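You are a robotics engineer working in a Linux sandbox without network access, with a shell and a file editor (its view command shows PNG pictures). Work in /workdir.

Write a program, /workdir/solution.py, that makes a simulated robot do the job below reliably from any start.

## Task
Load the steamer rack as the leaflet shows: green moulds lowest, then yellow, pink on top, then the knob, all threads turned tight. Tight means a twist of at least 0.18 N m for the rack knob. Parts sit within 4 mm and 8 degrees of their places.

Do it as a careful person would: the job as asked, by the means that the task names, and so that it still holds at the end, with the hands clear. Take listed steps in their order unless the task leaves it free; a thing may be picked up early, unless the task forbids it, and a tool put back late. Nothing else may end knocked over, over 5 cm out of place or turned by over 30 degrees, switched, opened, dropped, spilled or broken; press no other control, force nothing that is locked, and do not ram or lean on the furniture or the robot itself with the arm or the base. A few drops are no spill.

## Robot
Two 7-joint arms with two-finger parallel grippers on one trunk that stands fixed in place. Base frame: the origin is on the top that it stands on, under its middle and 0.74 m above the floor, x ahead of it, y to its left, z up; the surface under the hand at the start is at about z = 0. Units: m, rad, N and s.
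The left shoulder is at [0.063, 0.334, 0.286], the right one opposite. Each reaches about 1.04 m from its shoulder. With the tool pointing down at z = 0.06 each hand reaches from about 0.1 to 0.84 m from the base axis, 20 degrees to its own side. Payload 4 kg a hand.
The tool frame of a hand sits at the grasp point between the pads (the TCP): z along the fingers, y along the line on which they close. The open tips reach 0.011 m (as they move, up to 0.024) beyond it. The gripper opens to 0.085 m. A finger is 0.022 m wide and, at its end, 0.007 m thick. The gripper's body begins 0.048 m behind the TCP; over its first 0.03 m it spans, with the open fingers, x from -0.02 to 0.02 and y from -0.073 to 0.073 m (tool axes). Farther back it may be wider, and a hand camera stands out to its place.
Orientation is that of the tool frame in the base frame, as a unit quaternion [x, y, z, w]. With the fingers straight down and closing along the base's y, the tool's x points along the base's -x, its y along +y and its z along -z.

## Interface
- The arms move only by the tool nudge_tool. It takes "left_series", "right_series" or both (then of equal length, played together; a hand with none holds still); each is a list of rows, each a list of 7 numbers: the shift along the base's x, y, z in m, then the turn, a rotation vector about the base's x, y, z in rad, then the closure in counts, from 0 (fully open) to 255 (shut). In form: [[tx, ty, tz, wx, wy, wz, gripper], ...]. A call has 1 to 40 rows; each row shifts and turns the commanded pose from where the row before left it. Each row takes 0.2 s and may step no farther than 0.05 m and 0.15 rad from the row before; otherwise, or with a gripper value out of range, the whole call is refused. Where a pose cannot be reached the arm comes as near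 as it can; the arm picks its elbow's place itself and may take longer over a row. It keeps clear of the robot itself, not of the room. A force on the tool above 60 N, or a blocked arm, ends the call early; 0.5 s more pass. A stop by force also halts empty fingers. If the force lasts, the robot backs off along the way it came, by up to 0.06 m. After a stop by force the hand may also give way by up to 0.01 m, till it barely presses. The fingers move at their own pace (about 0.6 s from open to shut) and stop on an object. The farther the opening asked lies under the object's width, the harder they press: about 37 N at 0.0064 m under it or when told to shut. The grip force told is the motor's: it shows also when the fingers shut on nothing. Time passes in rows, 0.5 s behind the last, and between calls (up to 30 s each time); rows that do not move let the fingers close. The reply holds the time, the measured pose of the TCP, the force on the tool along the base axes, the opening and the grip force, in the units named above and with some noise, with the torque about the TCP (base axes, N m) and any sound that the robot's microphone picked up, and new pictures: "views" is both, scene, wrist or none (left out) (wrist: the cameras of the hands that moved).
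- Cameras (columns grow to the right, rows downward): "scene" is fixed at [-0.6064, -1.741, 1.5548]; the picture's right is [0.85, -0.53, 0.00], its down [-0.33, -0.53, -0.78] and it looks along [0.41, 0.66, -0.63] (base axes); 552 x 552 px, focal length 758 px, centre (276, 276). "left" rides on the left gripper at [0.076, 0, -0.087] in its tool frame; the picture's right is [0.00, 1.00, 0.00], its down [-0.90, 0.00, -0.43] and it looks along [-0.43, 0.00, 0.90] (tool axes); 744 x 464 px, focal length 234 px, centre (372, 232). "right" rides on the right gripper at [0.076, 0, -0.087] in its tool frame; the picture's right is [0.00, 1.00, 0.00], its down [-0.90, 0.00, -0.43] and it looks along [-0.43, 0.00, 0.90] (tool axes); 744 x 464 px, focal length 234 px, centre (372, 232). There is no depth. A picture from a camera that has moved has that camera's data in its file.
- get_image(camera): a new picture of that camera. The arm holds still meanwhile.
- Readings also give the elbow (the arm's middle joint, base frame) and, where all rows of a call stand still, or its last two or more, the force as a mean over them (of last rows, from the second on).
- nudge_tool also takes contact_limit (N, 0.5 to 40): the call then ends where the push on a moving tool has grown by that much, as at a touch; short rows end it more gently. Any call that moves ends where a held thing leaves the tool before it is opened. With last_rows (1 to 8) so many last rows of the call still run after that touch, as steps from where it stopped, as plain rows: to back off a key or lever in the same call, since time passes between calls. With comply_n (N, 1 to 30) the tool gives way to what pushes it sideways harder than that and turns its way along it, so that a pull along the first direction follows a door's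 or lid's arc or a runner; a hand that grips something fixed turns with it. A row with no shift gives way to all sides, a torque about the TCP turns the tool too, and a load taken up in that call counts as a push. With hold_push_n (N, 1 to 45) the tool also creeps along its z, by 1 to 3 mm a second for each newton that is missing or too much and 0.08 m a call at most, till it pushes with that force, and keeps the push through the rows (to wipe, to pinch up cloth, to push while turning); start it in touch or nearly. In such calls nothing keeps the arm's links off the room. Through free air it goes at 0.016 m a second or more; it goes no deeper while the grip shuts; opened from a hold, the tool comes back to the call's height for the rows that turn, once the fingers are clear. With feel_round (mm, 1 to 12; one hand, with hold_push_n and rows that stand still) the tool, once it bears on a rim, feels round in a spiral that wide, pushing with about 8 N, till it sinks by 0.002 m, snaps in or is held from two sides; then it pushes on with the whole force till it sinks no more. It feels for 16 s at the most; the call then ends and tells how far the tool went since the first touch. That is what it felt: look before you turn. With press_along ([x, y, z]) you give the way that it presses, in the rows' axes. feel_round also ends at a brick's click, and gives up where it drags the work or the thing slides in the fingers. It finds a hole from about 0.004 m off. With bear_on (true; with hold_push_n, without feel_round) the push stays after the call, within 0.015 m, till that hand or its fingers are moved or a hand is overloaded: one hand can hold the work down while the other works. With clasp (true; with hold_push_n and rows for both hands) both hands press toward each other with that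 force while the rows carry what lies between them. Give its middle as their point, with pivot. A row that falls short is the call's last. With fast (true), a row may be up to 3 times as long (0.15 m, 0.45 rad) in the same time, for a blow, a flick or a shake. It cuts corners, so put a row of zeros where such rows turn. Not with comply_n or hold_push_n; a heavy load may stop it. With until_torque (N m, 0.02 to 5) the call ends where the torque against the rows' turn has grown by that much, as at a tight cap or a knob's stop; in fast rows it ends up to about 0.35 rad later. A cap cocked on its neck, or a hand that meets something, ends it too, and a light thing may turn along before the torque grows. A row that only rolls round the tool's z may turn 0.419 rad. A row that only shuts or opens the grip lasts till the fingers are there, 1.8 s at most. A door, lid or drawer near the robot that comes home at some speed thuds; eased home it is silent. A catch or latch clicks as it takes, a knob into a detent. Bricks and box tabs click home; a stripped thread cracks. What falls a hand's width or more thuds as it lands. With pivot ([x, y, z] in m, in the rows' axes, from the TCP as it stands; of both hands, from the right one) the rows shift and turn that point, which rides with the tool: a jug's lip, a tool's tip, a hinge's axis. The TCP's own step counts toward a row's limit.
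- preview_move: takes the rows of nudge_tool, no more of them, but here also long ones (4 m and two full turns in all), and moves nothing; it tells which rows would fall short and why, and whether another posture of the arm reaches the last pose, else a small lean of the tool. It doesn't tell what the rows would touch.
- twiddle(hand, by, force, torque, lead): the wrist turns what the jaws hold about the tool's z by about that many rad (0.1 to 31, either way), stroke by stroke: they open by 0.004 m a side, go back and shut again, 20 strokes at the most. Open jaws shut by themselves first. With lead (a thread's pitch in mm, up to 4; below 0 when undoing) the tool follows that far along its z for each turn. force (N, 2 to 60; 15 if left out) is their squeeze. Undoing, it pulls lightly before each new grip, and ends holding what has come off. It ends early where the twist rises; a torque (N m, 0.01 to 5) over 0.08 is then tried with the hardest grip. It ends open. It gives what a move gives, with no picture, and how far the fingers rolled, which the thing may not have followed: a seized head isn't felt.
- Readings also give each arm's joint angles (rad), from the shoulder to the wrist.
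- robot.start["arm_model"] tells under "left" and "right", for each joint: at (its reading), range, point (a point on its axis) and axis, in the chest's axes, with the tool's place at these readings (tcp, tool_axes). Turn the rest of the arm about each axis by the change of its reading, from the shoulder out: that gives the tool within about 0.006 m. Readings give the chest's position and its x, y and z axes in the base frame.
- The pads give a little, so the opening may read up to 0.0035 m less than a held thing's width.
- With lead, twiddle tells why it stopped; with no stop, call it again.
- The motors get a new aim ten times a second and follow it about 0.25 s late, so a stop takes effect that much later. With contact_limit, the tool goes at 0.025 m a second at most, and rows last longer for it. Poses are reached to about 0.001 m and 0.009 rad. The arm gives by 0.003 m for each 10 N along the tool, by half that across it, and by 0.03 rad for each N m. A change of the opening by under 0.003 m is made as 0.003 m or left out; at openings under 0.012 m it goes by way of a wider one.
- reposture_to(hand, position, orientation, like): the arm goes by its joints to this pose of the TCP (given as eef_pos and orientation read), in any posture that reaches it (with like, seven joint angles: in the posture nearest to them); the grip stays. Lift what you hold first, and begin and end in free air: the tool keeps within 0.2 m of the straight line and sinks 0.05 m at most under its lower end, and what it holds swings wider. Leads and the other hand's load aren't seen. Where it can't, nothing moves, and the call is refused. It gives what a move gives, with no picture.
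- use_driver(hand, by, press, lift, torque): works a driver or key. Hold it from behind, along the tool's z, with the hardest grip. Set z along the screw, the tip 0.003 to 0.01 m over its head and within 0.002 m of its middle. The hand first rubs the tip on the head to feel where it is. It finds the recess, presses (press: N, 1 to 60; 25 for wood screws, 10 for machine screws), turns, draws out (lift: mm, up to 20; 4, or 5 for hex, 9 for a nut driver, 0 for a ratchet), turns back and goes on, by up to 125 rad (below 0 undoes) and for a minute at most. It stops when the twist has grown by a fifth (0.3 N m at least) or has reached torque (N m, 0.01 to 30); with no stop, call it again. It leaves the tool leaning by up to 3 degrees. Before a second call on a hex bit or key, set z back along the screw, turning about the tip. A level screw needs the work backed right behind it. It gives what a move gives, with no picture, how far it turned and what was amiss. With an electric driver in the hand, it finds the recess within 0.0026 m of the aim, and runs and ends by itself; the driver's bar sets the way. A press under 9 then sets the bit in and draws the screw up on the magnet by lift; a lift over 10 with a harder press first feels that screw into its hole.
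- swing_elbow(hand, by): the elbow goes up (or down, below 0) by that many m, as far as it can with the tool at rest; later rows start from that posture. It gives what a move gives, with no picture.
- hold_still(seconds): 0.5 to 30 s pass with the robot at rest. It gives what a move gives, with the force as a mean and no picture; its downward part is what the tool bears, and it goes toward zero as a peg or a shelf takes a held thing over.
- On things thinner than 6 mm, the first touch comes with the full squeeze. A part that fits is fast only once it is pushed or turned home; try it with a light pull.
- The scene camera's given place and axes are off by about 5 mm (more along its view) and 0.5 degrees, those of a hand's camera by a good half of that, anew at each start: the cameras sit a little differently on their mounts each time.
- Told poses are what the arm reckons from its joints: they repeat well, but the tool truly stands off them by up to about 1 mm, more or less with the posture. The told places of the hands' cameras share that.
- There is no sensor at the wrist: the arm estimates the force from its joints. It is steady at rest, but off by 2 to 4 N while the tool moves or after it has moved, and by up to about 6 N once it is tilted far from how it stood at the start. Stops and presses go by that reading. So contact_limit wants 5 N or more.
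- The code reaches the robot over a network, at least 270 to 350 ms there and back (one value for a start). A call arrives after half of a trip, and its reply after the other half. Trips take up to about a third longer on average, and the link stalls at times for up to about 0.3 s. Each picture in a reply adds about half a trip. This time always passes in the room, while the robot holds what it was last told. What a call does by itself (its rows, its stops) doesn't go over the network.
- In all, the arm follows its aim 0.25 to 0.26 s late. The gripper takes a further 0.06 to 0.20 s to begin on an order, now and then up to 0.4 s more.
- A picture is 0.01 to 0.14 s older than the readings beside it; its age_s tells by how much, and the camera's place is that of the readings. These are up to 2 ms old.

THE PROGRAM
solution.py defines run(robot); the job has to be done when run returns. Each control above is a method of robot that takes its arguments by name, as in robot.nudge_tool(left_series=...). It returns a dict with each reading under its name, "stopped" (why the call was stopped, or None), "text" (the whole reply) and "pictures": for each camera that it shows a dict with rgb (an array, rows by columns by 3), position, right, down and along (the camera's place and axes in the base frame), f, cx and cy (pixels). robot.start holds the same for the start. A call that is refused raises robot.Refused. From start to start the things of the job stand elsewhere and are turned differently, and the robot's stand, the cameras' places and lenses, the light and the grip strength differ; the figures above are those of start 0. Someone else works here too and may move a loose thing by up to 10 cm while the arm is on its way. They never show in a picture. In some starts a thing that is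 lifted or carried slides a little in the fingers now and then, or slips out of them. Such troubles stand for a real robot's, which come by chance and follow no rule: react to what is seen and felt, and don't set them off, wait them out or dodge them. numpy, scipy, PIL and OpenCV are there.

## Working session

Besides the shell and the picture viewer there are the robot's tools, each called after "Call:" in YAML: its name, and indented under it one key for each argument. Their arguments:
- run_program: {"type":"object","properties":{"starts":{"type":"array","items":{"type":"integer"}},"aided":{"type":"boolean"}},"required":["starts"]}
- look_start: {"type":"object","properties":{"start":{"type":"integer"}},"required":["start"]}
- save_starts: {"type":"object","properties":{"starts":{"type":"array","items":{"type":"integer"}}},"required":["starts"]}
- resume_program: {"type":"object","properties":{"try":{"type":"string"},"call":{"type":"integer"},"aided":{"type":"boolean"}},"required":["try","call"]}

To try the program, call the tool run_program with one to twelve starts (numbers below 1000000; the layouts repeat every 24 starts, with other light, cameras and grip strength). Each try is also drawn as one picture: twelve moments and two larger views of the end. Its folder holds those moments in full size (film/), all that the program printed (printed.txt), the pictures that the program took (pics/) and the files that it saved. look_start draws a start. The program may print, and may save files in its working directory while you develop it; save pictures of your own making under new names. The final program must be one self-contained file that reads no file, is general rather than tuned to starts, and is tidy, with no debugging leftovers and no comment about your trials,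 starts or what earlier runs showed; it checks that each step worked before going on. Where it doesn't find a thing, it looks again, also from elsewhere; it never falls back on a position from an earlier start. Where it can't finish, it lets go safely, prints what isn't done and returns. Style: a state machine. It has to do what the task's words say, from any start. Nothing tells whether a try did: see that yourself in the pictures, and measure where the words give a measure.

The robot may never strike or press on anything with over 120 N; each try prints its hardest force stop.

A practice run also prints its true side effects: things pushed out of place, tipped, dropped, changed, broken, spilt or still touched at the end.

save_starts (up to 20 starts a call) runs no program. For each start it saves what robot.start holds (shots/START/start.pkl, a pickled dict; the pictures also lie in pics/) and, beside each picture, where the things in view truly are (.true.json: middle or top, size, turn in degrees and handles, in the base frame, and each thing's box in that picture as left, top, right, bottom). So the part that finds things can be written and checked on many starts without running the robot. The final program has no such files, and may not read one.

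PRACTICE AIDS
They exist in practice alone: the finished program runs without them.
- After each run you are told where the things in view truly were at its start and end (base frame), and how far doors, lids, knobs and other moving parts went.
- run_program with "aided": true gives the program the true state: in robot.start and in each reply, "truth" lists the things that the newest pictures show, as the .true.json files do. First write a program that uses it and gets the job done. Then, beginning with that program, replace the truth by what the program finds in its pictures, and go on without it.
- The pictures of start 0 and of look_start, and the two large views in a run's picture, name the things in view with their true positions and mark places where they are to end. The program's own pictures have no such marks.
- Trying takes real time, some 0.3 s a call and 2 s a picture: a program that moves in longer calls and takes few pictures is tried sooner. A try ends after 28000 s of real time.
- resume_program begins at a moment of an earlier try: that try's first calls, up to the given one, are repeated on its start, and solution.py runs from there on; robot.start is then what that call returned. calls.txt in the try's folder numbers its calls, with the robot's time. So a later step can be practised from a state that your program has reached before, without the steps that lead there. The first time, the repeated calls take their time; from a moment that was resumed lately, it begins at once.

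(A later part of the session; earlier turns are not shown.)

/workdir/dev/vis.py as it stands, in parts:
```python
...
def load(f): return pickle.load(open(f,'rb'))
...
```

```bash
cd /workdir; cat src/g_job.py
```

```text
# -------------------------------------------------------------------------------------- the job

STEPS = (["plate"] + ["green mould"] * 3 + ["spacer", "plate"] + ["yellow mould"] * 3
         + ["spacer", "plate"] + ["pink mould"] * 3 + ["knob"])
SURVEY_VIEWS = (("right", (0.33, -0.04, 0.36), 0), ("right", (0.3, -0.16, 0.36), -90), ("right", (0.3, -0.45, 0.36), 180),
                ("left", (0.38, 0.22, 0.33), 0), ("left", (0.32, -0.05, 0.36), 90), ("left", (0.33, 0.25, 0.36), 180))
MORE_VIEWS = (("right", (0.1, -0.6, 0.36), 90), ("right", (-0.12, -0.17, 0.36), -60), ("right", (-0.18, -0.4, 0.36), 0),
              ("left", (0.2, 0.2, 0.36), -90), ("left", (0.45, 0.3, 0.33), -90), ("right", (0.42, -0.2, 0.36), 90))
ANYWHERE = [(0.3, 0, 1.0, 0, ROD_TOP + 0.005)]      # a post for a rod that has not been seen yet
STRAYING = 0.14                                      # how far a part is taken to get by itself
TOUCH = 8                                            # N; ends a move that meets something
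SQUEEZE = {"mould": 0.004, "plate": 0.012, "spacer": 0.012, "knob": 0.012}     # opening asked under the width
PITCH = 0.0015                                       # of the knob's thread
TIGHT = 0.45                                         # N m; the 0.18 asked for, with room for the reading's error
MOST_SETBACKS = 25


def best_sighted(sightings, wanted):
    """The wanted parts, as far as they were sighted, each where it was seen most and best."""
    groups = []
    for score, part in sorted(sightings, key=lambda entry: -entry[0]):
        group = next((g for g in groups if g[1].name == part.name and length(g[1].xy - part.xy) < 0.02), None)
        if group:
            group[0] += score - 0.4
        else:
            groups.append([score - 0.4, part])
    parts = []
    for weight, part in sorted(groups, key=lambda group: -group[0]):
        if (weight > 0.22 and sum(other.name == part.name for other in parts) < wanted.count(part.name)
                and not any(overlap(part, other) for other in parts)):
            parts.append(part)
    return parts


def overlap(part, other):
    return length(part.xy - other.xy) < 0.8 * (RADIUS[part.kind] + RADIUS[other.kind])


def same(part, other):
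    return part.name == other.name and length(part.xy - other.xy) < 0.01


class Job:
    """The state machine: each state does its work and gives the next state, or None at the end."""

    def __init__(self, robot):
        self.robot, self.room, readings = robot, Room(), dict(robot.start)
        self.arms = {side: Arm(robot, side, readings, self.room) for side in ("left", "right")}
        self.arms["left"].other, self.arms["right"].other = self.arms["right"], self.arms["left"]
        self.foot = None
        self.loose, self.rack = [], []               # parts on the table, and those on the rack
        self.vacant = []                             # parts as they stood before they were taken
        self.transfer = None
        self.hold = None                             # the held part's underside, in the tool frame
        self.views_taken = Counter()
        self.setbacks = 0

    def run(self):
        state = self.survey
        while state:
            try:
                state = state()
            except Trouble as trouble:
                print(f"{state.__name__}: {trouble}")
                self.setbacks += 1
                state = self.recover if self.setbacks <= MOST_SETBACKS else self.give_up

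    # -- what is known of the table

    def posts(self, without=None):
        if self.foot is None:
            return ANYWHERE
        return posts_of([part for part in (self.foot, *self.rack, *self.loose) if part is not without])

    def missing(self):
        return list(Counter(STEPS[len(self.rack):]) - Counter(part.name for part in self.loose))

    @property
    def top_plate(self):
        return next((part for part in self.rack[::-1] if part.kind == "plate"), None)

    def look_from(self, side, eye, azimuth):
        arm = self.arms[side]
        self.views_taken[side, eye, azimuth] += 1
        arm.other.park(self.posts())
        arm.stand_over(np.array(eye), math.radians(azimuth), self.posts())
        return arm.shot()

    def notice(self, shot):
        """Takes note of parts that a picture shows in a new place; tells whether there are any."""
        for part in self.rack:
            shot.hide(covering_balls(part))
        known = self.loose + ([] if self.rack else [self.foot])
        found = detect(shot, 0.5)
        unseen = [part for part in known if not any(same(part, seen) for _, seen in found)]
        changed = False
        for score, seen in found:
            if (score < 0.6 or any(overlap(part, seen) and (part not in unseen or same(part, seen)) for part in known)
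                    or fit([shot], [seen])[0] < 0.5):
                continue
            former = [part for part in unseen if part.name == seen.name and length(part.xy - seen.xy) < STRAYING]
            seen.views = [shot]
            if seen.name in self.missing():
                self.loose.append(seen)
            elif former:
                part = min(former, key=lambda part: length(part.xy - shot.eye[:2]))
                part.xy, part.yaw, part.views = seen.xy, seen.yaw, seen.views
                unseen.remove(part)
            else:
                continue
            changed = True
        return changed

    def sight_rack(self, shot, within):
        """Measures the uppermost plate, which turns freely on the rod; tells whether it was seen."""
        plate = self.top_plate
        seen = sight_plate(shot, plate, within)
        if seen is None:
            return False
        shift, spin = seen.xy - plate.xy, turn(2, seen.yaw - plate.yaw)[:2, :2]
        tier = self.rack.index(plate)
        for part in self.rack[tier + 1:]:
            part.xy = seen.xy + spin @ (part.xy - plate.xy)
        if length(seen.xy - self.foot.xy) > 0.003:
            for part in (self.foot, *self.rack[:tier]):
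                part.xy = part.xy + shift
        plate.xy, plate.yaw = seen.xy, seen.yaw
        return True

    # -- states: finding the parts

    def survey(self):
        """Looks over the whole table, and finds from that how the cameras truly sit on the hands."""
        sightings = []
        overview = []
        for count, view in enumerate(SURVEY_VIEWS + MORE_VIEWS, 1):
            overview.append(self.look_from(*view))
            sightings += detect(overview[-1], 0.5)
            parts = best_sighted(sightings, STEPS + ["foot"])
            if count >= len(SURVEY_VIEWS) and len(parts) > len(STEPS):
                break
        if not {"foot", "plate", "mould"} <= {part.kind for part in parts}:
            raise Trouble("the rack's foot and the trays were not all found")
        for side in ("right", "left"):
            views = [shot for shot in overview if shot.arm.side == side]
            marks = [part for part in parts if part.kind in ("plate", "foot") or (part.kind, side) == ("mould", "right")]
            fit(views, marks, (8, 5, 3, 2), mount=True)
            for part in parts:
                part.views = part.views + views
                if part.kind in ("spacer", "knob"):
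                    fit(views, [part], (6, 3, 2))
        self.foot = next(part for part in parts if part.kind == "foot")
        self.loose = [part for part in parts if part is not self.foot]
        self.room.fit_round(parts)
        return self.search if self.missing() else self.choose

    def search(self):
        """Looks again, view by view, till the rack and all that it still needs have been seen."""
        near = self.transfer.arm.position[:2] if self.transfer else self.foot.xy
        rack_seen = not self.rack
        for view in sorted(SURVEY_VIEWS + MORE_VIEWS, key=lambda v: 0.15 * self.views_taken[v] + length(v[1][:2] - near)):
            shot = self.look_from(*view)
            rack_seen = rack_seen or self.sight_rack(shot, STRAYING)
            self.notice(shot)
            if rack_seen and not self.missing():
                return self.choose
        print("not found:", ", ".join(self.missing()) or "the rack")
        return self.give_up

    # -- states: planning

    def goals(self):
        """The places on the rack that the next part may go to."""
        name, xy, plate = STEPS[len(self.rack)], self.foot.xy, self.top_plate
        if name == "plate" and plate:
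            return [Part(name, xy, plate.base + TIER, plate.yaw)]
        if name == "plate":
            return [Part(name, xy, COLLAR_TOP, handiest_yaw(self.arms["right"], self.foot, self.posts()))]
        if name in ("spacer", "knob"):
            return [Part(name, xy, plate.top)]
        return [seated_mould(plate, hole, name.split()[0]) for hole in holes(plate)
                if not any(part.name == name and length(part.xy - hole) < 0.02 for part in self.rack)]

    def direct(self, arms, parts, goals, patience, without=None):
        """The first of these arms and parts for which there is a way to a goal, by its best way."""
        for arm in arms:
            for part in parts:
                plans = [plan_transfer(arm, part, goal, self.posts(without or part), patience, travel=without is None) for goal in goals]
                if any(plans):
                    return min(filter(None, plans), key=lambda plan: plan.cost)
        return None

    def relay(self, arms, parts, goals):
        """A transfer to a place that has become free, and from which there is a way to a goal."""
        for part in parts:
            stops = [replace(part, xy=spot.xy, base=spot.base, views=[]) for spot in self.vacant
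                     if RADIUS[spot.kind] >= RADIUS[part.kind]]
            stops = [stop for stop in stops if all(length(stop.xy - other.xy) > RADIUS[stop.kind] + RADIUS[other.kind] + 0.005
                                                   for other in (self.foot, *self.loose))]
            for stop in sorted(stops, key=lambda stop: length(stop.xy - (0.33, -0.2 if part.kind == "mould" else 0.1)))[:4]:
                plan = self.direct(arms, [stop], goals, 15, without=part) and self.direct(arms, [part], [stop], 25)
                if plan:
                    return plan
        return None

    def choose(self):
        """Picks the next part, the arm for it and its way."""
        name = STEPS[len(self.rack)]
        arms = [self.arms[side] for side in (("right", "left") if "mould" in name else ("left", "right"))]
        first = arms[0].kin.shoulder[:2] if "mould" in name else self.foot.xy
        parts = sorted((part for part in self.loose if part.name == name), key=lambda part: length(part.xy - first))
        arms[1].park(self.posts())
        goals = self.goals()
        plan = self.direct(arms[:1], parts, goals, 15)
        if plan is None:
            arms[0].park(self.posts())
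            plan = (self.direct(arms[1:], parts, goals, 15) or self.relay(arms, parts, goals)
                    or self.direct(arms, parts, goals, 100))
        if plan is None:
            raise Trouble(f"no way was found to bring a {name} to the rack")
        self.transfer = plan
        return self.approach

    # -- states: one transfer

    def approach(self):
        """Brings the camera over the part and measures it."""
        move = self.transfer
        arm, part = move.arm, move.part
        arm.set_opening(WIDTH[part.kind] + PLAY)
        arm.go(move.travel, self.posts(part), ahead=move.legs())
        shot = arm.shot()
        if self.notice(shot):
            return self.choose
        seen = replace(part)
        if fit([shot], [seen], (9, 5, 3, 2), height=True)[0] < 0.4 or not same(part, seen):
            self.loose.remove(part)
            raise Trouble(f"the {part.name} is not where it was")
        fit([shot] + [view for view in part.views if view.arm is arm], [seen], (3, 2), height=True)
        seen.base = np.clip(seen.base, 0, TRAY_FLOOR)
        fit([shot], [seen], (3, 2))
        part.xy, part.base, part.yaw = seen.xy, seen.base, seen.yaw
        move.pick = grip_pose(part, *move.pick[3:])
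        return self.grasp

    def grasp(self):
        move = self.transfer
        arm, part = move.arm, move.part
        self.loose.remove(part)
        arm.move(raised(move.pick, arm.pose[2] - move.pick[2]), raised(move.pick, 0.025))
        if arm.glide(move.pick, contact_limit=TOUCH):
            raise Trouble(f"the fingers met something on their way down to the {part.name}")
        arm.set_opening(WIDTH[part.kind] - SQUEEZE[part.kind])
        self.hold = (np.r_[part.xy, part.base] - arm.position) @ arm.axes
        self.vacant.append(part)
        self.check_grip()
        return self.carry

    def check_grip(self):
        arm, part = self.transfer.arm, self.transfer.part
        if not arm.holds(WIDTH[part.kind]):
            raise Trouble(f"the {part.name} is not in the fingers")

    def held(self):
        """The part in the fingers, as it stands now."""
        move = self.transfer
        place = move.arm.position + move.arm.axes @ self.hold
        return replace(move.part, xy=place[:2], base=place[2], yaw=move.part.yaw + wrap(move.arm.pose[3] - move.pick[3]))

    def pose_for(self, base):
        """The pose that brings the held part to this height over its goal."""
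        move, held = self.transfer, self.held()
        return move.arm.pose + np.r_[move.goal.xy - held.xy, base - held.base, 0, 0]

    def carry(self):
        move = self.transfer
        move.arm.move(raised(move.pick, 0.01), step=0.006)
        move.arm.move(move.carry[0])
        move.arm.go(legs_of(move.carry), self.posts(), ahead=[move.placing()])
        self.check_grip()
        return self.align

    def align(self):
        """Measures the part in the fingers, and its goal, with the same camera."""
        move = self.transfer
        arm, goal, held = move.arm, move.goal, self.held()
        hover = arm.pose
        if goal.kind == "knob" and goal.racked:
            arm.move(sighting_pose(goal.xy, hover))
            held = self.held()
        shot = arm.shot()
        if fit([shot], [held], (9, 5, 3, 2), height=held.kind == "plate")[0] > 0.3 and held.kind != "knob":
            self.hold = (np.r_[held.xy, held.base] - arm.position) @ arm.axes
        if goal.racked and goal.kind == "mould":
            shot.hide(covering_balls(held))
            if not self.sight_rack(shot, 0.006):
                raise Trouble("the rack is not where it was")
            goal.xy = min(holes(self.top_plate), key=lambda hole: length(hole - goal.xy))
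        elif goal.racked:
            rod = sight_rod(shot, self.foot.xy)
            if rod is None:
                raise Trouble("the rod is not where it was")
            goal.xy = self.foot.xy = rod
        arm.move(self.pose_for(held.base))
        return self.seat

    def seat(self):
        """Lowers the part by feel, over the rod or into its hole."""
        move = self.transfer
        arm, goal = move.arm, move.goal
        threaded = goal.racked and goal.kind != "mould"
        stopped = threaded and arm.glide(self.pose_for(ROD_TOP + 0.006), contact_limit=TOUCH)
        stopped = stopped or arm.glide(self.pose_for(goal.base - 0.001), contact_limit=TOUCH)
        self.check_grip()
        move.place = arm.pose
        screwed = threaded and goal.kind == "knob"
        if self.held().base > (ROD_TOP - 0.002 if screwed else goal.base + 0.009):
            raise Trouble(f"the {goal.name} did not go down to its place: {stopped}")
        return self.screw if screwed else self.release

    def release(self):
        move = self.transfer
        move.arm.set_opening(WIDTH[move.part.kind] + PLAY)
        self.hold = None
        (self.rack if move.goal.racked else self.loose).append(move.goal)
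        move.arm.move(way_out(move.goal, move.place))
        return self.check if move.goal.racked else self.choose

    def check(self):
        """Looks whether the part stays in its place on the rack."""
        arm, goal = self.transfer.arm, self.transfer.goal
        shot = arm.shot()
        seated = self.sight_rack(shot, 0.006)
        if goal.kind == "knob":
            seated = fit([shot], [replace(goal)], (5, 3, 2))[0] > 0.4
        if goal.kind == "mould":
            seated = seated and colour_name(shot.colours(goal.xy, goal.top, (0.005, 0.011, 0.017))) == goal.colour
        if not seated:
            self.rack.remove(goal)
            raise Trouble(f"the {goal.name} is not seen in its place")
        return self.choose if len(self.rack) < len(STEPS) else self.finish

    # -- states: the knob

    def screw(self):
        """Runs the knob down the thread till it meets resistance."""
        arm, goal = self.transfer.arm, self.transfer.goal
        while not arm.twiddle(2 * TAU, 1000 * PITCH):
            if self.held().base < goal.base - 0.006:
                raise Trouble("the knob turns without getting tight")
        return self.tighten

    def tighten(self):
        """Turns the knob tight, pressing on it so that the rack's foot does not spin along."""
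        arm, goal = self.transfer.arm, self.transfer.goal
        arm.set_opening(WIDTH["knob"] + PLAY)
        arm.move(turned(arm.pose, 0.3))
        arm.set_opening(0)
        self.check_grip()
        stopped = arm.glide(turned(arm.pose, -0.4), swing=0.018, hold_push_n=14, until_torque=TIGHT)
        if "torque" not in (stopped or ""):
            return self.screw
        if self.held().base > goal.base + 0.004:
            raise Trouble("the knob jams before it is down")
        self.transfer.place = arm.pose
        return self.release

    def finish(self):
        for arm in self.arms.values():
            arm.park(self.posts())
        print("The rack is loaded and its knob is tight.")

    # -- states: after a setback

    def recover(self):
        """Sets down what is still held where it came from, and gets the hand clear."""
        move = self.transfer
        if move:
            arm = move.arm
            if self.hold is not None and arm.holds(WIDTH[move.part.kind]):
                self.put_back()
            self.hold = None
            arm.set_opening(WIDTH[move.part.kind] + PLAY)
            arm.rise(self.posts())
        return self.search if self.foot else self.survey

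    def put_back(self):
        move = self.transfer
        arm, part = move.arm, move.part
        way = move.carry[length(move.carry[:, :2] - arm.pose[:2]).argmin()::-1]
        arm.move(raised(arm.pose, max(way[0, 2] - arm.pose[2], 0)), *way)
        move.goal = part
        arm.move(self.pose_for(self.held().base))
        arm.glide(self.pose_for(part.base - 0.001), contact_limit=TOUCH)
        self.loose.append(part)

    def give_up(self):
        print("Not done:", ", ".join(STEPS[len(self.rack):]))
        return None


def run(robot):
    Job(robot).run()
```

```bash
cd /workdir; cat dev/sim.py dev/dbg.py dev/off.py dev/layouts.py dev/why.py dev/par.sh dev/show.py; cat /tmp/d2.py
```

```text
"""kinematic dry run of the job's planning and motion; no vision"""
exec(open('/workdir/dev/layouts.py').read())
VIEWS=int(os.environ.get('VIEWS',0))
class Sim:
    class Refused(Exception): pass
    def __init__(s,n):
        s.start=pickle.load(open(f'/workdir/shots/{n%24}/start.pkl','rb')); s.t=0; s.sw=0; s.rng=np.random.default_rng(n); s.worst=9; s.trace=[]
        s.kin={k:Kinematics(s.start['arm_model'][k],np.array(s.start['chest position'])) for k in('left','right')}
        s.q={k:np.array(s.start[k+'_joint angles']) for k in s.kin}
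        s.aim={k:(np.array(s.start[k+'_eef_pos']),Rotation.from_quat(s.start[k+'_orientation']).as_matrix()) for k in s.kin}; s.op={k:.085 for k in s.kin}
    def reply(s,k):
        return {k+'_joint angles':s.q[k].tolist(),k+'_eef_pos':s.aim[k][0].tolist(),k+'_orientation':Rotation.from_matrix(s.aim[k][1]).as_quat().tolist(),k+'_opening':s.op[k],k+'_finger_force':30,'stopped':None}
    def nudge_tool(s,left_series=None,right_series=None,**o):
        k='left' if left_series else 'right'
        for r in left_series or right_series:
            assert length(np.array(r[:3]))<=.05 and length(np.array(r[3:6]))<=.15, r
            s.aim[k]=s.aim[k][0]+r[:3],Rotation.from_rotvec(r[3:6]).as_matrix()@s.aim[k][1]
            for _ in range(2): s.q[k]=s.kin[k].step(s.q[k],*s.aim[k])[0]
            s.op[k]=.085*(1-r[6]/255); s.t+=.2; s.trace.append((k,s.q[k]))
        s.t+=.9; return s.reply(k)
    def swing_elbow(s,hand,by):
        kin=s.kin[hand]; q=s.q[hand]; z0=kin.elbow_height(q); by+=s.rng.normal(0,.003)-.003*np.sign(by); s.sw+=1; s.t+=2
        for _ in range(200):
            J,rise,_,_=kin.jacobian(q); f=np.linalg.svd(J)[0][:,-1]; rate=f@rise
            if abs(rate)<.027*(by>0) or abs(kin.elbow_height(q)-z0)>abs(by): break
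            q=kin.step(q+.03*f*np.sign(rate*by),*s.aim[hand])[0]
        s.q[hand]=q; return s.reply(hand)
def dry(n,seed=0,verbose=False):
    sim=Sim(n); job=Job(sim); parts=layout(n); line=[]; t0=time.process_time(); rng=np.random.default_rng(seed)
    for name,c in (Counter(STEPS)-Counter(p.name for p in parts)).items():
        for _ in range(c): parts.append(Part('mould',np.array([.05+.07*len(parts)%3,-.5]),0,0,name.split()[0])); line.append('(added)')
    if seed:
        for p in [parts[k] for k in rng.choice(len(parts),2,replace=False)]:
            for _ in range(50):
                xy=p.xy+rng.uniform(.04,.1)*heading(rng.uniform(0,TAU))
                if all(length(xy-o.xy)>RADIUS[p.kind]+RADIUS[o.kind]+.012 for o in parts if o is not p) and min(length(xy-(.063,y)) for y in(.334,-.334,0))>RADIUS[p.kind]+.08: p.xy=xy; line.append(f'[{p.kind[0]}]'); break
    try:
        job.room.fit_round(parts); job.foot=[p for p in parts if p.kind=='foot'][0]; job.loose=[p for p in parts if p.kind!='foot']
        for v in SURVEY_VIEWS*VIEWS:
            arm=job.arms[v[0]]; arm.other.park(job.posts()); arm.stand_over(np.array(v[1]),math.radians(v[2]),job.posts())
            d=abs(math.degrees(wrap(arm.pose[3]-math.radians(v[2]))))
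            if d>20: line.append(f'v{d:.0f}')
        job.foot=[p for p in parts if p.kind=='foot'][0]; job.loose=[p for p in parts if p.kind!='foot']; job.room.fit_round(parts); line.append(f'survey{sim.t:.0f}s')
        while len(job.rack)<len(STEPS):
            t1=time.process_time()
            try:
                job.choose(); m=job.transfer; arm=m.arm; t1=time.process_time()-t1
                arm.set_opening(WIDTH[m.part.kind]+PLAY); arm.go(m.travel,job.posts(m.part),ahead=m.legs())
            except Trouble as e:
                if 'no room' not in str(e) or line.count('re')>3: raise
                line.append('re'); continue
            job.loose.remove(m.part); job.vacant.append(m.part)
            arm.move(m.taking()); arm.go(legs_of(m.carry),job.posts(),ahead=[m.placing()]); arm.move(m.placing())
            if len(line)>30: raise Trouble('loop')
            (job.rack if m.goal.racked else job.loose).append(m.goal)
            line.append(f"{m.part.kind[0]}{arm.side[0].upper()}{'' if m.goal.racked else '~'}{m.cost:.1f}"+(f'({t1:.0f}s)' if t1>10 else ''))
        job.finish=None
        for arm in job.arms.values(): arm.park(job.posts())
    except Trouble as e:
        line.append(f'FAIL {STEPS[len(job.rack)%15]} {e} '+' '.join(f'{a.side[0]}{a.q.round(1)}' for a in job.arms.values()))
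    print(n,f'cpu{time.process_time()-t0:.0f} t{sim.t:.0f} sw{sim.sw}',' '.join(line),flush=True); return job
if __name__=='__main__':
    for a in sys.argv[1:]: dry(*map(int,a.split(':')))


# ---- development harness
import pickle as _pk, time as _tm, traceback as _tb
_LOG = open("log.txt", "w")
def L(*a):
    print(*a, file=_LOG, flush=True)
np.set_printoptions(precision=4, suppress=True, linewidth=200)
_N = [0, 0]; _SEEN = []; _JOB = [None]
def _shot(self):
    r = self.robot.get_image(camera=self.side); p = r["pictures"][self.side]; _N[0] += 1; _N[1] += 1
    job = _JOB[0]
    d = dict(side=self.side, picture=p, truth=r.get("truth"), mount=self.mount, readings={k: v for k, v in self.readings.items() if k not in ("pictures", "truth", "arm_model")}, state=getattr(job, "_state", ""))
    for k in ("loose", "rack"): d[k] = [(q.kind, q.xy, q.base, q.yaw, q.colour) for q in getattr(job, k)]
    d["foot"] = job.foot and job.foot.xy
    T = job.transfer
    if T: d["move"] = dict(part=(T.part.kind, T.part.xy, T.part.base, T.part.yaw, T.part.colour), goal=(T.goal.kind, T.goal.xy, T.goal.base, T.goal.yaw, T.goal.colour), pick=T.pick)
    _pk.dump(d, open(f"s{_N[0]:03d}.pkl", "wb")); L(f"  #{_N[1]} shot s{_N[0]:03d}", self.side)
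    if r.get("truth"):
        for t in r["truth"]:
            if t["name"].split()[-1] in RADIUS and t["centre"][2] < 0.03 or t["name"].endswith("foot"):
                if not any(n == t["name"] and length(np.array(c[:2]) - t["centre"][:2]) < 0.004 for n, c in _SEEN):
                    if job.foot is not None: L("    TRUTH NEW PLACE", t["name"], t["centre"], t.get("yaw"), t.get("tilt"))
                    _SEEN.append((t["name"], t["centre"]))
    if r.get("truth") and job.foot is not None:
        L("    truth near rack:", [(t["name"].split()[0][:3] + t["name"].split()[-1][:2], t["centre"], t.get("yaw"), t.get("tilt")) for t in r["truth"] if length(np.array(t.get("centre", [9, 9])[:2]) - job.foot.xy) < 0.08][-4:])
    return Shot(self, p)
Arm.shot = _shot
_call = Arm.call
def _c(self, control, **a):
    _call(self, control, **a); r = self.readings; _N[1] += 1
    rows = a.get(self.side + "_series")
    L(f"  #{_N[1]} t{r['t']} {self.side[0]} {len(rows) if rows else 'other'} {({k: v for k, v in a.items() if 'series' not in k and k not in ('position', 'orientation', 'like', 'hand')})} pos {self.position} F {self.force} M {r[self.side + '_moment']} open {self.opening} grip {r[self.side + '_finger_force']} stop {r['stopped']}",
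      [l for l in r["text"].split("\n") if not l.startswith(("left_", "right_", "t:", "chest", "truth", "left joints allow", "right joints allow"))][:4] or "")
Arm.call = _c
_fit = fit
def fit(shots, parts, *a, **k):
    before = [np.r_[p.xy, p.base] for p in parts]; m = _fit(shots, parts, *a, **k)
    if len(parts) == 1: L(f"  fit {parts[0].name} n{len(shots)} -> {parts[0].xy} base {parts[0].base:.4f} yaw {math.degrees(parts[0].yaw):.1f} d {((np.r_[parts[0].xy, parts[0].base] - before[0]) * 1000).round(1)} match {m.round(2)}")
    else: L(f"  fit {len(parts)} parts match {m.round(2)} mount {(shots[0].arm.mount * 1000).round(1)}")
    return m
def _wrap(name):
    f = getattr(Job, name)
    def g(self):
        _JOB[0] = self; self._state = name; t = _tm.process_time(); L(f"== {name} (rack {len(self.rack)})")
        try: n = f(self)
        except Exception as e:
            L("!! ", name, repr(e))
            if not isinstance(e, Trouble): L(_tb.format_exc())
            raise
        if name == "choose" and n == self.approach: T = self.transfer; L(f"  plan {T.arm.side} {T.part.name} {T.part.xy} -> {T.goal.xy} az {np.degrees(T.pick[3]):.0f}->{np.degrees(T.place[3]):.0f} tilt {np.degrees(T.pick[4]):.0f} ease {T.merit:.2f} cpu {_tm.process_time() - t:.1f}")
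        if name == "survey": L("  parts", [(p.name, p.xy.round(4).tolist()) for p in [self.foot] + self.loose if p])
        return n
    g.__name__ = name
    setattr(Job, name, g)
for _n, _f in list(vars(Job).items()):
    if callable(_f) and _n in ("survey", "choose", "approach", "grasp", "carry", "align", "seat", "release", "check", "tighten", "screw", "recover", "finish", "give_up", "put_back", "inspect", "search"): _wrap(_n)

_sr = sight_rod
def sight_rod(shot, xy, *a):
    r = _sr(shot, xy, *a); L("  rod", r, None if r is None else ((r - xy) * 1000).round(1)); return r
_nt = Job.notice
def _notice(self, shot):
    c = _nt(self, shot)
    if c: L("  NOTICED", [(p.name, p.xy.round(3).tolist()) for p in [self.foot] + self.loose])
    return c
Job.notice = _notice
"""offline helpers: load the sources, make arms from saved readings"""
import glob, pickle, sys, os, json, time
for f in sorted(glob.glob('/workdir/src/*.py')): exec(compile(open(f).read(), f, 'exec'))
np.set_printoptions(precision=3, suppress=True, linewidth=220)
class FakeRobot:
    class Refused(Exception): pass
    def __init__(s, n): s.start = pickle.load(open(f'/workdir/shots/{n%24}/start.pkl', 'rb'))
def make_arms(n):
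    robot = FakeRobot(n); room = Room(); readings = dict(robot.start)
    arms = {s: Arm(robot, s, readings, room) for s in ("left", "right")}
    arms["left"].other, arms["right"].other = arms["right"], arms["left"]
    return arms, readings, room
KINDS = {'foot':'foot','plate':'plate','mould':'mould','spacer':'spacer','knob':'knob'}
def truth_parts(truth):
    out = []
    for t in truth:
        k = t['name'].split()[-1]
        if k in KINDS:
            c = t['centre']; col = t['name'].split()[0] if k == 'mould' else ''
            out.append(Part(k, np.array(c[:2]), round(c[2] - HEIGHT[k] / 2, 4), math.radians(t['yaw'] + 90), col))
    return out
def merge(parts):
    out = []
    for p in parts:
        if not any(p.kind == o.kind and length(p.xy - o.xy) < 0.01 for o in out): out.append(p)
    return out
def load_survey(d):
    n = int(d.rstrip('/').split('start')[-1]); arms, readings, room = make_arms(n)
    shots = []; truth = []
    for v in pickle.load(open(d + '/survey.pkl', 'rb')):
        readings.update(v['readings']); s = Shot(arms[v['side']], v['picture']); s.i = v['i']; s.raw = v['picture']['rgb']; shots.append(s); truth += truth_parts(v['truth'] or [])
    return arms, shots, merge(truth)
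def load_shot(d, n):
    k = int(d.rstrip('/').split('start')[-1]); arms, readings, room = make_arms(k)
    v = pickle.load(open(f'{d}/s{n:03d}.pkl', 'rb')); readings.update(v['readings']); arm = arms[v['side']]; arm.mount = v['mount']
    v['rack'] = [Part(*a) for a in v['rack']]; v['loose'] = [Part(*a) for a in v['loose']]
    return Shot(arm, v['picture']), v
exec(open('/workdir/dev/off.py').read())
EXTRA={2:[('green',.18,-.162)],17:[('green',.19,-.16)],18:[('yellow',.16,-.30)],20:[('green',.23,-.162),('yellow',.10,-.23)],23:[('pink',.15,-.30)]}
def layout(n):
    parts=[]
    for f in glob.glob(f'/workdir/shots/{n}/pics/*.true.json'):
        j=json.load(open(f)); parts+=truth_parts(j if isinstance(j,list) else next(v for v in j.values() if isinstance(v,list)))
    parts=merge(parts)+[Part('mould',np.array([x,y]),0.004,0,c) for c,x,y in EXTRA.get(n,[])]
    return parts
def offline_park(arms,readings,posts):
    for side,arm in arms.items():
        arm.travel=lambda q,posts,side=side: readings.update({side+'_joint angles':q.tolist()})
        readings[side+'_eef_pos']=[9,9,9]; arm.park(posts)
exec(open('/workdir/dev/sim.py').read().replace("__name__=='__main__'","False"))
NAMES=[f'q{i}' for i in range(1,8)]+['flip','agil','u1','u2','u3','elbow','f1','f2','f3','wrist','w1','w2','w3','w4','w5']
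def why_legs(arm,reach,legs,posts):
    last=reach
    for k in range(1,len(legs)+1):
        r=arm.rehearse(reach,legs[:k],posts)
        if r is None:
            sw=arm.kin.swings(last.q,0); ok=np.logical_and.accumulate(arm.eases(sw,posts).min(-1)>=0); q=np.vstack([last.q,sw[ok]])
            e=arm.eases(arm.kin.follow(q,legs[k-1]),posts).min(0); b=np.argsort(-e.min(-1))[:2]
            return f'leg {k}/{len(legs)} {legs[k-1][0].round(2)}->{legs[k-1][-1].round(2)} n{len(q)} '+' '.join(f'{NAMES[e[i].argmin()]} {e[i].min():.1f} q{q[i].round(1)}' for i in b)
        last=r
    return f'OK {last.cost.min():.1f}'
def why_plan(job,arm,part,goal,n=6):
    posts=job.posts(part); pairs=sorted(grip_pairs(arm,part,goal,posts),key=lambda p:p[0]); print(arm.side,part.name,part.xy,'->',goal.xy,len(pairs),'pairs; q',arm.q.round(1))
    for guess,cost,ends,pick,place in pairs[:n]:
        look=look_pose(part,pick); any_=arm.anyhow_at(look,posts); load=[load_balls(part,pick)]; out=[]; k=0
        for carry in carry_paths(arm,part,goal,pick,place):
            gap=arm.hand_gap(resample(carry,.012,.1),WIDTH[part.kind],posts,load).min(); st=arm.standing_ease(carry,posts).min()
            if gap<2*HAND_MARGIN or st<0 or not any_: out.append(f'({gap:.3f},{st:.1f})'); continue
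            out.append('\n      '+why_legs(arm,any_,Transfer(arm,part,goal,pick,carry,place).legs(),posts)); k+=1
            if k==2: break
        print(f'  {guess:.2f} az {np.degrees(pick[3]):.0f}->{np.degrees(place[3]):.0f} tilt {np.degrees(pick[4]):.0f} any {any_ and len(any_.q)}',' '.join(out), '| ways',[f'{len(w.legs)}:{len(w.reach.q)}' for w in arm.ways(look,job.posts(),20)])
#!/bin/bash
# par.sh out args... : dry runs on two cores
export OMP_NUM_THREADS=1; out=$1; shift; printf '%s\n' "$@" | xargs -P2 -n1 timeout ${TMO:-280} python3 /workdir/dev/sim.py > $out 2>&1; sort -n $out
import sys,pickle,numpy as np,cv2,glob
# show.py cols scale [run/]n[:box] ...   run like 014_start1
cols=int(sys.argv[1]); sc=float(sys.argv[2]); ims=[]; box=None
for a in sys.argv[3:]:
    if '/' in a: d,a=a.split('/'); d=glob.glob(f'/workdir/runs/{d.replace("s","_start")}')[0]
    n,*b=a.split(':'); im=np.asarray(pickle.load(open(f'{d}/s{int(n):03d}.pkl','rb'))['picture']['rgb'])[...,::-1]
    if b: box=list(map(int,b[0].split(',')))
    if box: im=im[box[1]:box[3],box[0]:box[2]]
    im=cv2.resize(im,None,fx=sc,fy=sc,interpolation=cv2.INTER_CUBIC if sc>1 else cv2.INTER_AREA); cv2.putText(im,d.split('start')[1]+'/'+n,(3,14),0,.5,(255,255,0)); ims.append(im)
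while len(ims)%cols: ims.append(ims[0]*0)
cv2.imwrite('/workdir/pics/z.png',np.vstack([np.hstack(ims[i:i+cols]) for i in range(0,len(ims),cols)]))
exec(open('/workdir/dev/why.py').read())
_r=Arm.rehearse; _g=Arm.go; LOG=[]
def go(self,legs,posts,ahead=()):
    LOG.clear(); LOG.append(f'GO {self.side} {len(legs)} {len(ahead)} pose {self.pose}')
    def reh(s,reach,lg,p,leeway=0.):
        r=_r(s,reach,lg,p,leeway); e=s.eases(s.q,p); LOG.append(f'   reh {len(lg)} q {s.q.round(2)} ease {e.min():.2f} {NAMES[e.argmin()]} '+('' if r is None else f'{len(r.q)} {r.cost.min():.2f} {r.rises[r.cost.argmin()]}'))
        if r is None: Arm.rehearse=_r; LOG.append(why_legs(s,reach,lg,p))
        return r
    Arm.rehearse=reh
    try: _g(self,legs,posts,ahead)
    finally: Arm.rehearse=_r
Arm.go=go
for n in sys.argv[1:]: dry(int(n)); print('\n'.join(LOG))
```

```bash
cd /workdir; (TMO=400 dev/par.sh /tmp/all.txt 5 7 8 9 11 12 13 14 15 16 18 19 20 21 22 23 > /dev/null 2>&1 &) ; ls start0/pics shots/1/pics; ls runs
```

```text
shots/1/pics:
000_left.json
000_left.png
000_left.true.json
000_right.json
000_right.png
000_right.true.json
000_scene.json
000_scene.png
000_scene.true.json

start0/pics:
000_left.json
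000_left.png
000_right.json
000_right.png
000_scene.json
000_scene.png
003_start7
004_start7
005_start7
006_start1
007_start7
008_start0
008_start1
008_start2
009_start7
010_start7
011_start7
012_start7
013_start7
014_start1
014_start2
014_start4
014_start7
015_start20
016_start20
017_start20
018_start20
```

View /workdir/start0/pics/000_scene.png

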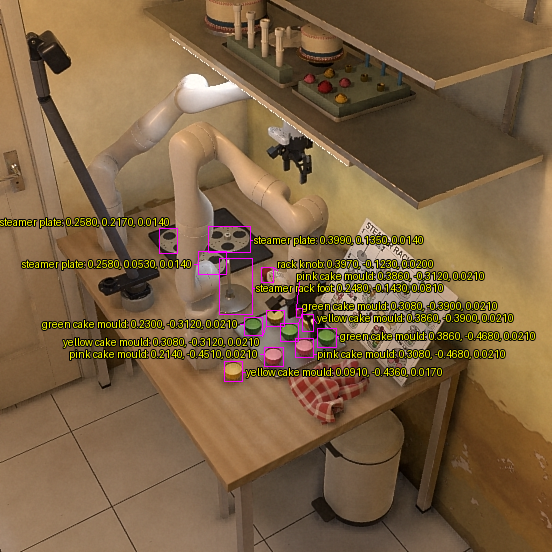

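```bash
cd /workdir; export OMP_NUM_THREADS=1; cat > /tmp/ls.py <<'E'
import glob,pickle,numpy as np
np.set_printoptions(precision=4,suppress=True)
for d in ['009_start7','011_start7','012_start7','013_start7','014_start1','014_start2','014_start4','014_start7']:
    out=[]
    for f in sorted(glob.glob(f'/workdir/runs/{d}/s[0-9]*.pkl')):
        v=pickle.load(open(f,'rb'))
        if v['state'] in('align','check') and 'move' in v:
            out.append(f"{int(f[-7:-4])}{v['state'][0]}{v['move']['part'][0][0]}{v['side'][0].upper()}{len(v['rack'])}")
    print(d,' '.join(out))
E
python3 /tmp/ls.py; cat dev/t_rod.py
```

```text
009_start7 
011_start7 8akL0
012_start7 
013_start7 
014_start1 8apL0 11apL0 14apL0 17apL0 20apL0 23apL0 26apL0 29apL0 32apL0 35apL0 41apL0 44apL0 47apL0 53apL0 56apL0 59apL0 62apL0 67apL0
014_start2 8apL0 9cpL1 11amR1 12cmR2 14amR2 15cmR3 17amR3 18cmR4 20asL4 22asL4 25asL4 28asL4 32asL4 33csL5 35apL5 36cpL6 38amR6 39cmR7 41amR7 42cmR8 44amR8 45cmR9 51asL9 53asL9 56asL9 60asL9 63asL9 66asL9 70asL9 74asL9 77asL9 80asL9 83asL9 86asL9 90asL9 95asL9 99asL9 104asL9 105csL10
014_start4 8apL0 11apL0 12cpL1 14amR1 17amR1 18cmR2 20amR2 21cmR3 23amR3 24cmR4 26asL4 27csL5 29apL5 30cpL6 32amR6 33cmR7 35amR7 36cmR8 38amR8 39cmR9 41asL9 42csL10 44apL10 45cpL11
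014_start7 8apL0 9cpL1 11amR1 12cmR2 14amR2 15cmR3 17amR3 18cmR4 20asL4 21csL5 23apL5 24cpL6 26amR6 27cmR7 29amR7 30cmR8 32amR8 33cmR9 35asL9 36csL10 38apL10 39cpL11 41amR11 42cmR12 44amR12 45cmR13 47amR13 48cmR14 50akL14 51ckL15
exec(open('/workdir/dev/off.py').read())
for n in (8,20,23,9,21,24):
    shot,v=load_shot('runs/009_start7',n); xy=v['foot']; within=0.0035
    steps = np.arange(-within, within, 0.0001)
    places = np.dstack(np.meshgrid(xy[0] + steps, xy[1] + steps)).reshape(-1, 1, 2)
    around = heading(np.arange(24) * TAU / 24)
    g=lambda r: shot.read(shot.project(np.dstack([places + r * around, np.full((len(places), 24), ROD_TOP)])))[0].mean(-1)
    out=[]
    for ri,rr in ((.0028,.0040),(.0028,.0042),(.003,.0044)):
        i,r,o=g(ri),g(rr),g(rr+0.0013)
        c=np.tanh((i-r)/15).mean(1)+0.3*np.tanh((o-r)/15).mean(1)
        far=length(places[:,0]-places[c.argmax(),0])>0.0015
        out.append(f"{c.max():.2f} ({c[far].max():.2f}) {((places[c.argmax(),0]-xy)*1000).round(1)}")
    print(n,' | '.join(out))
```

```bash
cd /workdir; export OMP_NUM_THREADS=1; rm -f pics/z.png; python3 dev/show.py 2 1 014s1/8 014s2/20 014s4/29 014s7/50 014s4/14 014s4/45
```

```text
(no output)
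```

View /workdir/pics/z.png

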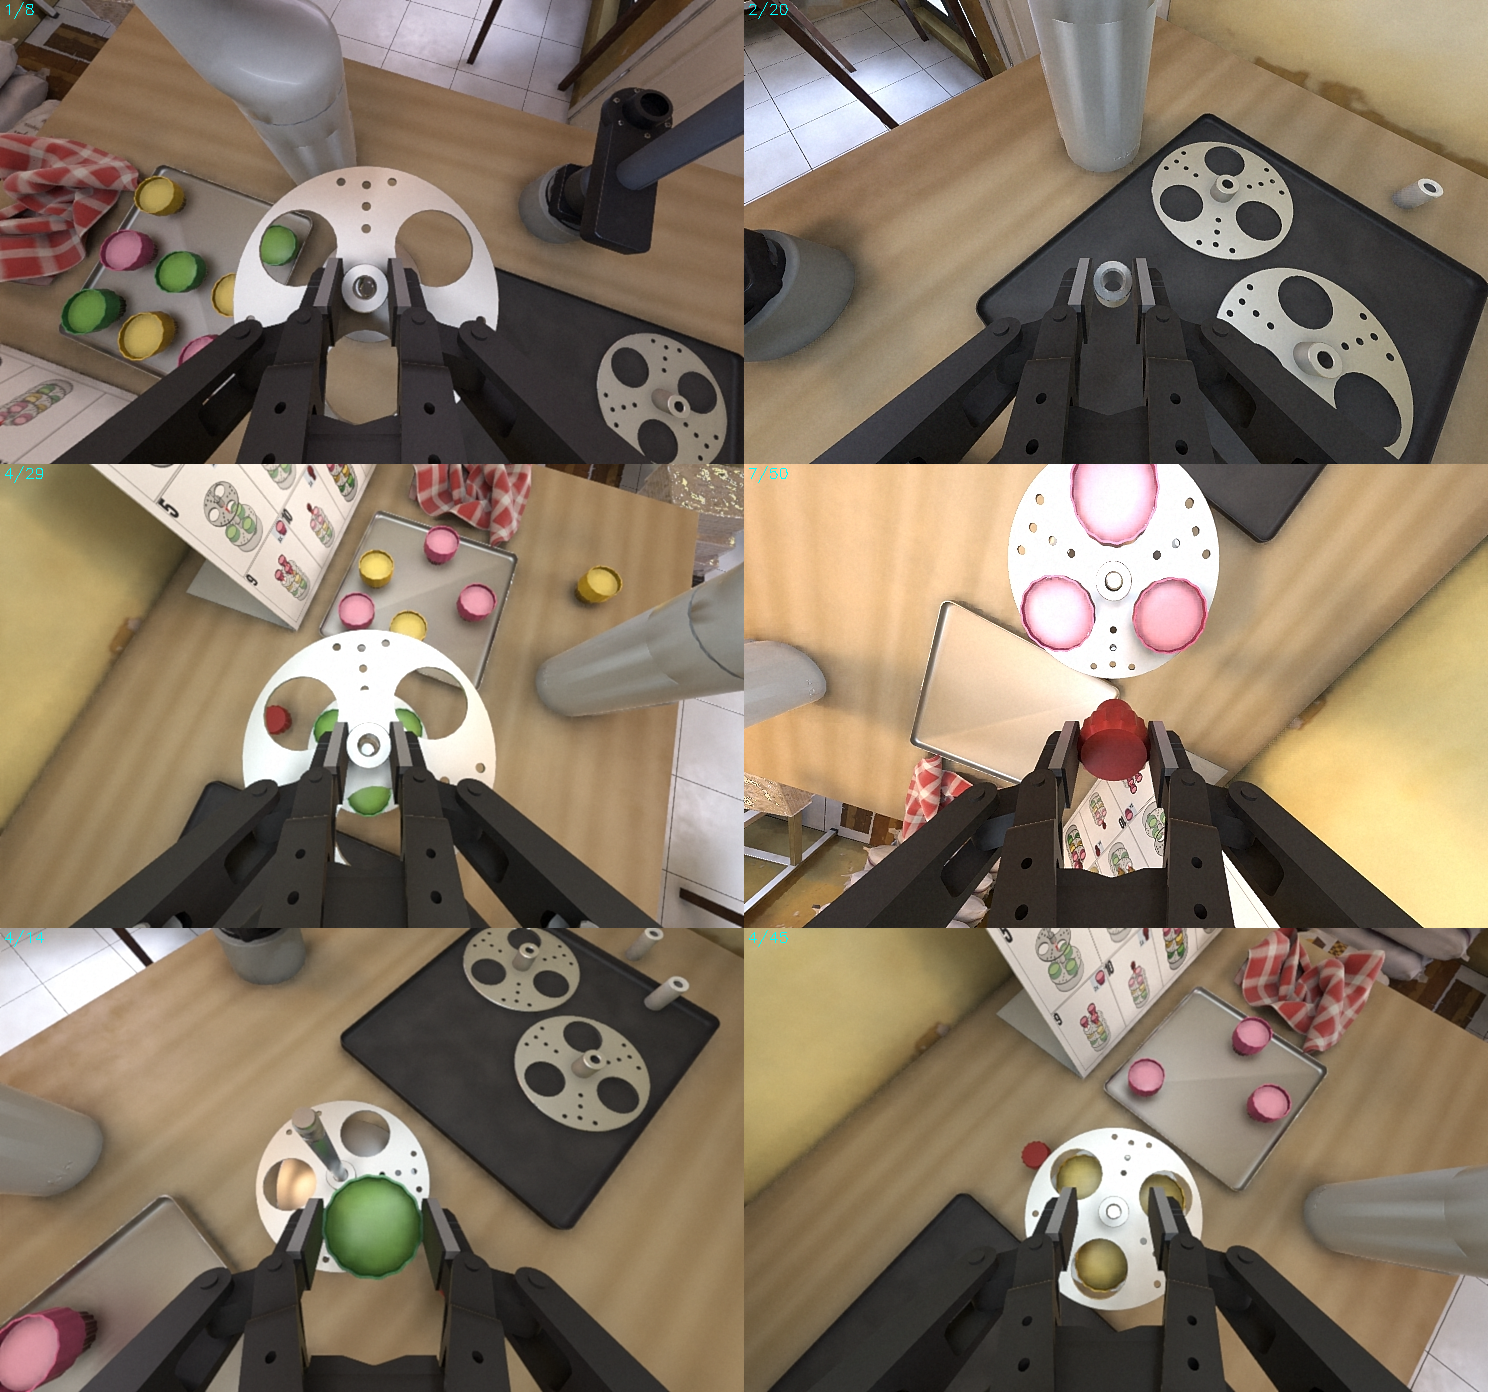

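```bash
cd /workdir; export OMP_NUM_THREADS=1; rm -f pics/z.png; python3 dev/show.py 6 4 014s1/8:337,252,397,312 11 14 17 20 23 014s2/8 32 35 104 014s4/8 11 26 29 41 44 014s7/8 20 23 35 38; cat /tmp/all.txt
```

```text
(no output)
```

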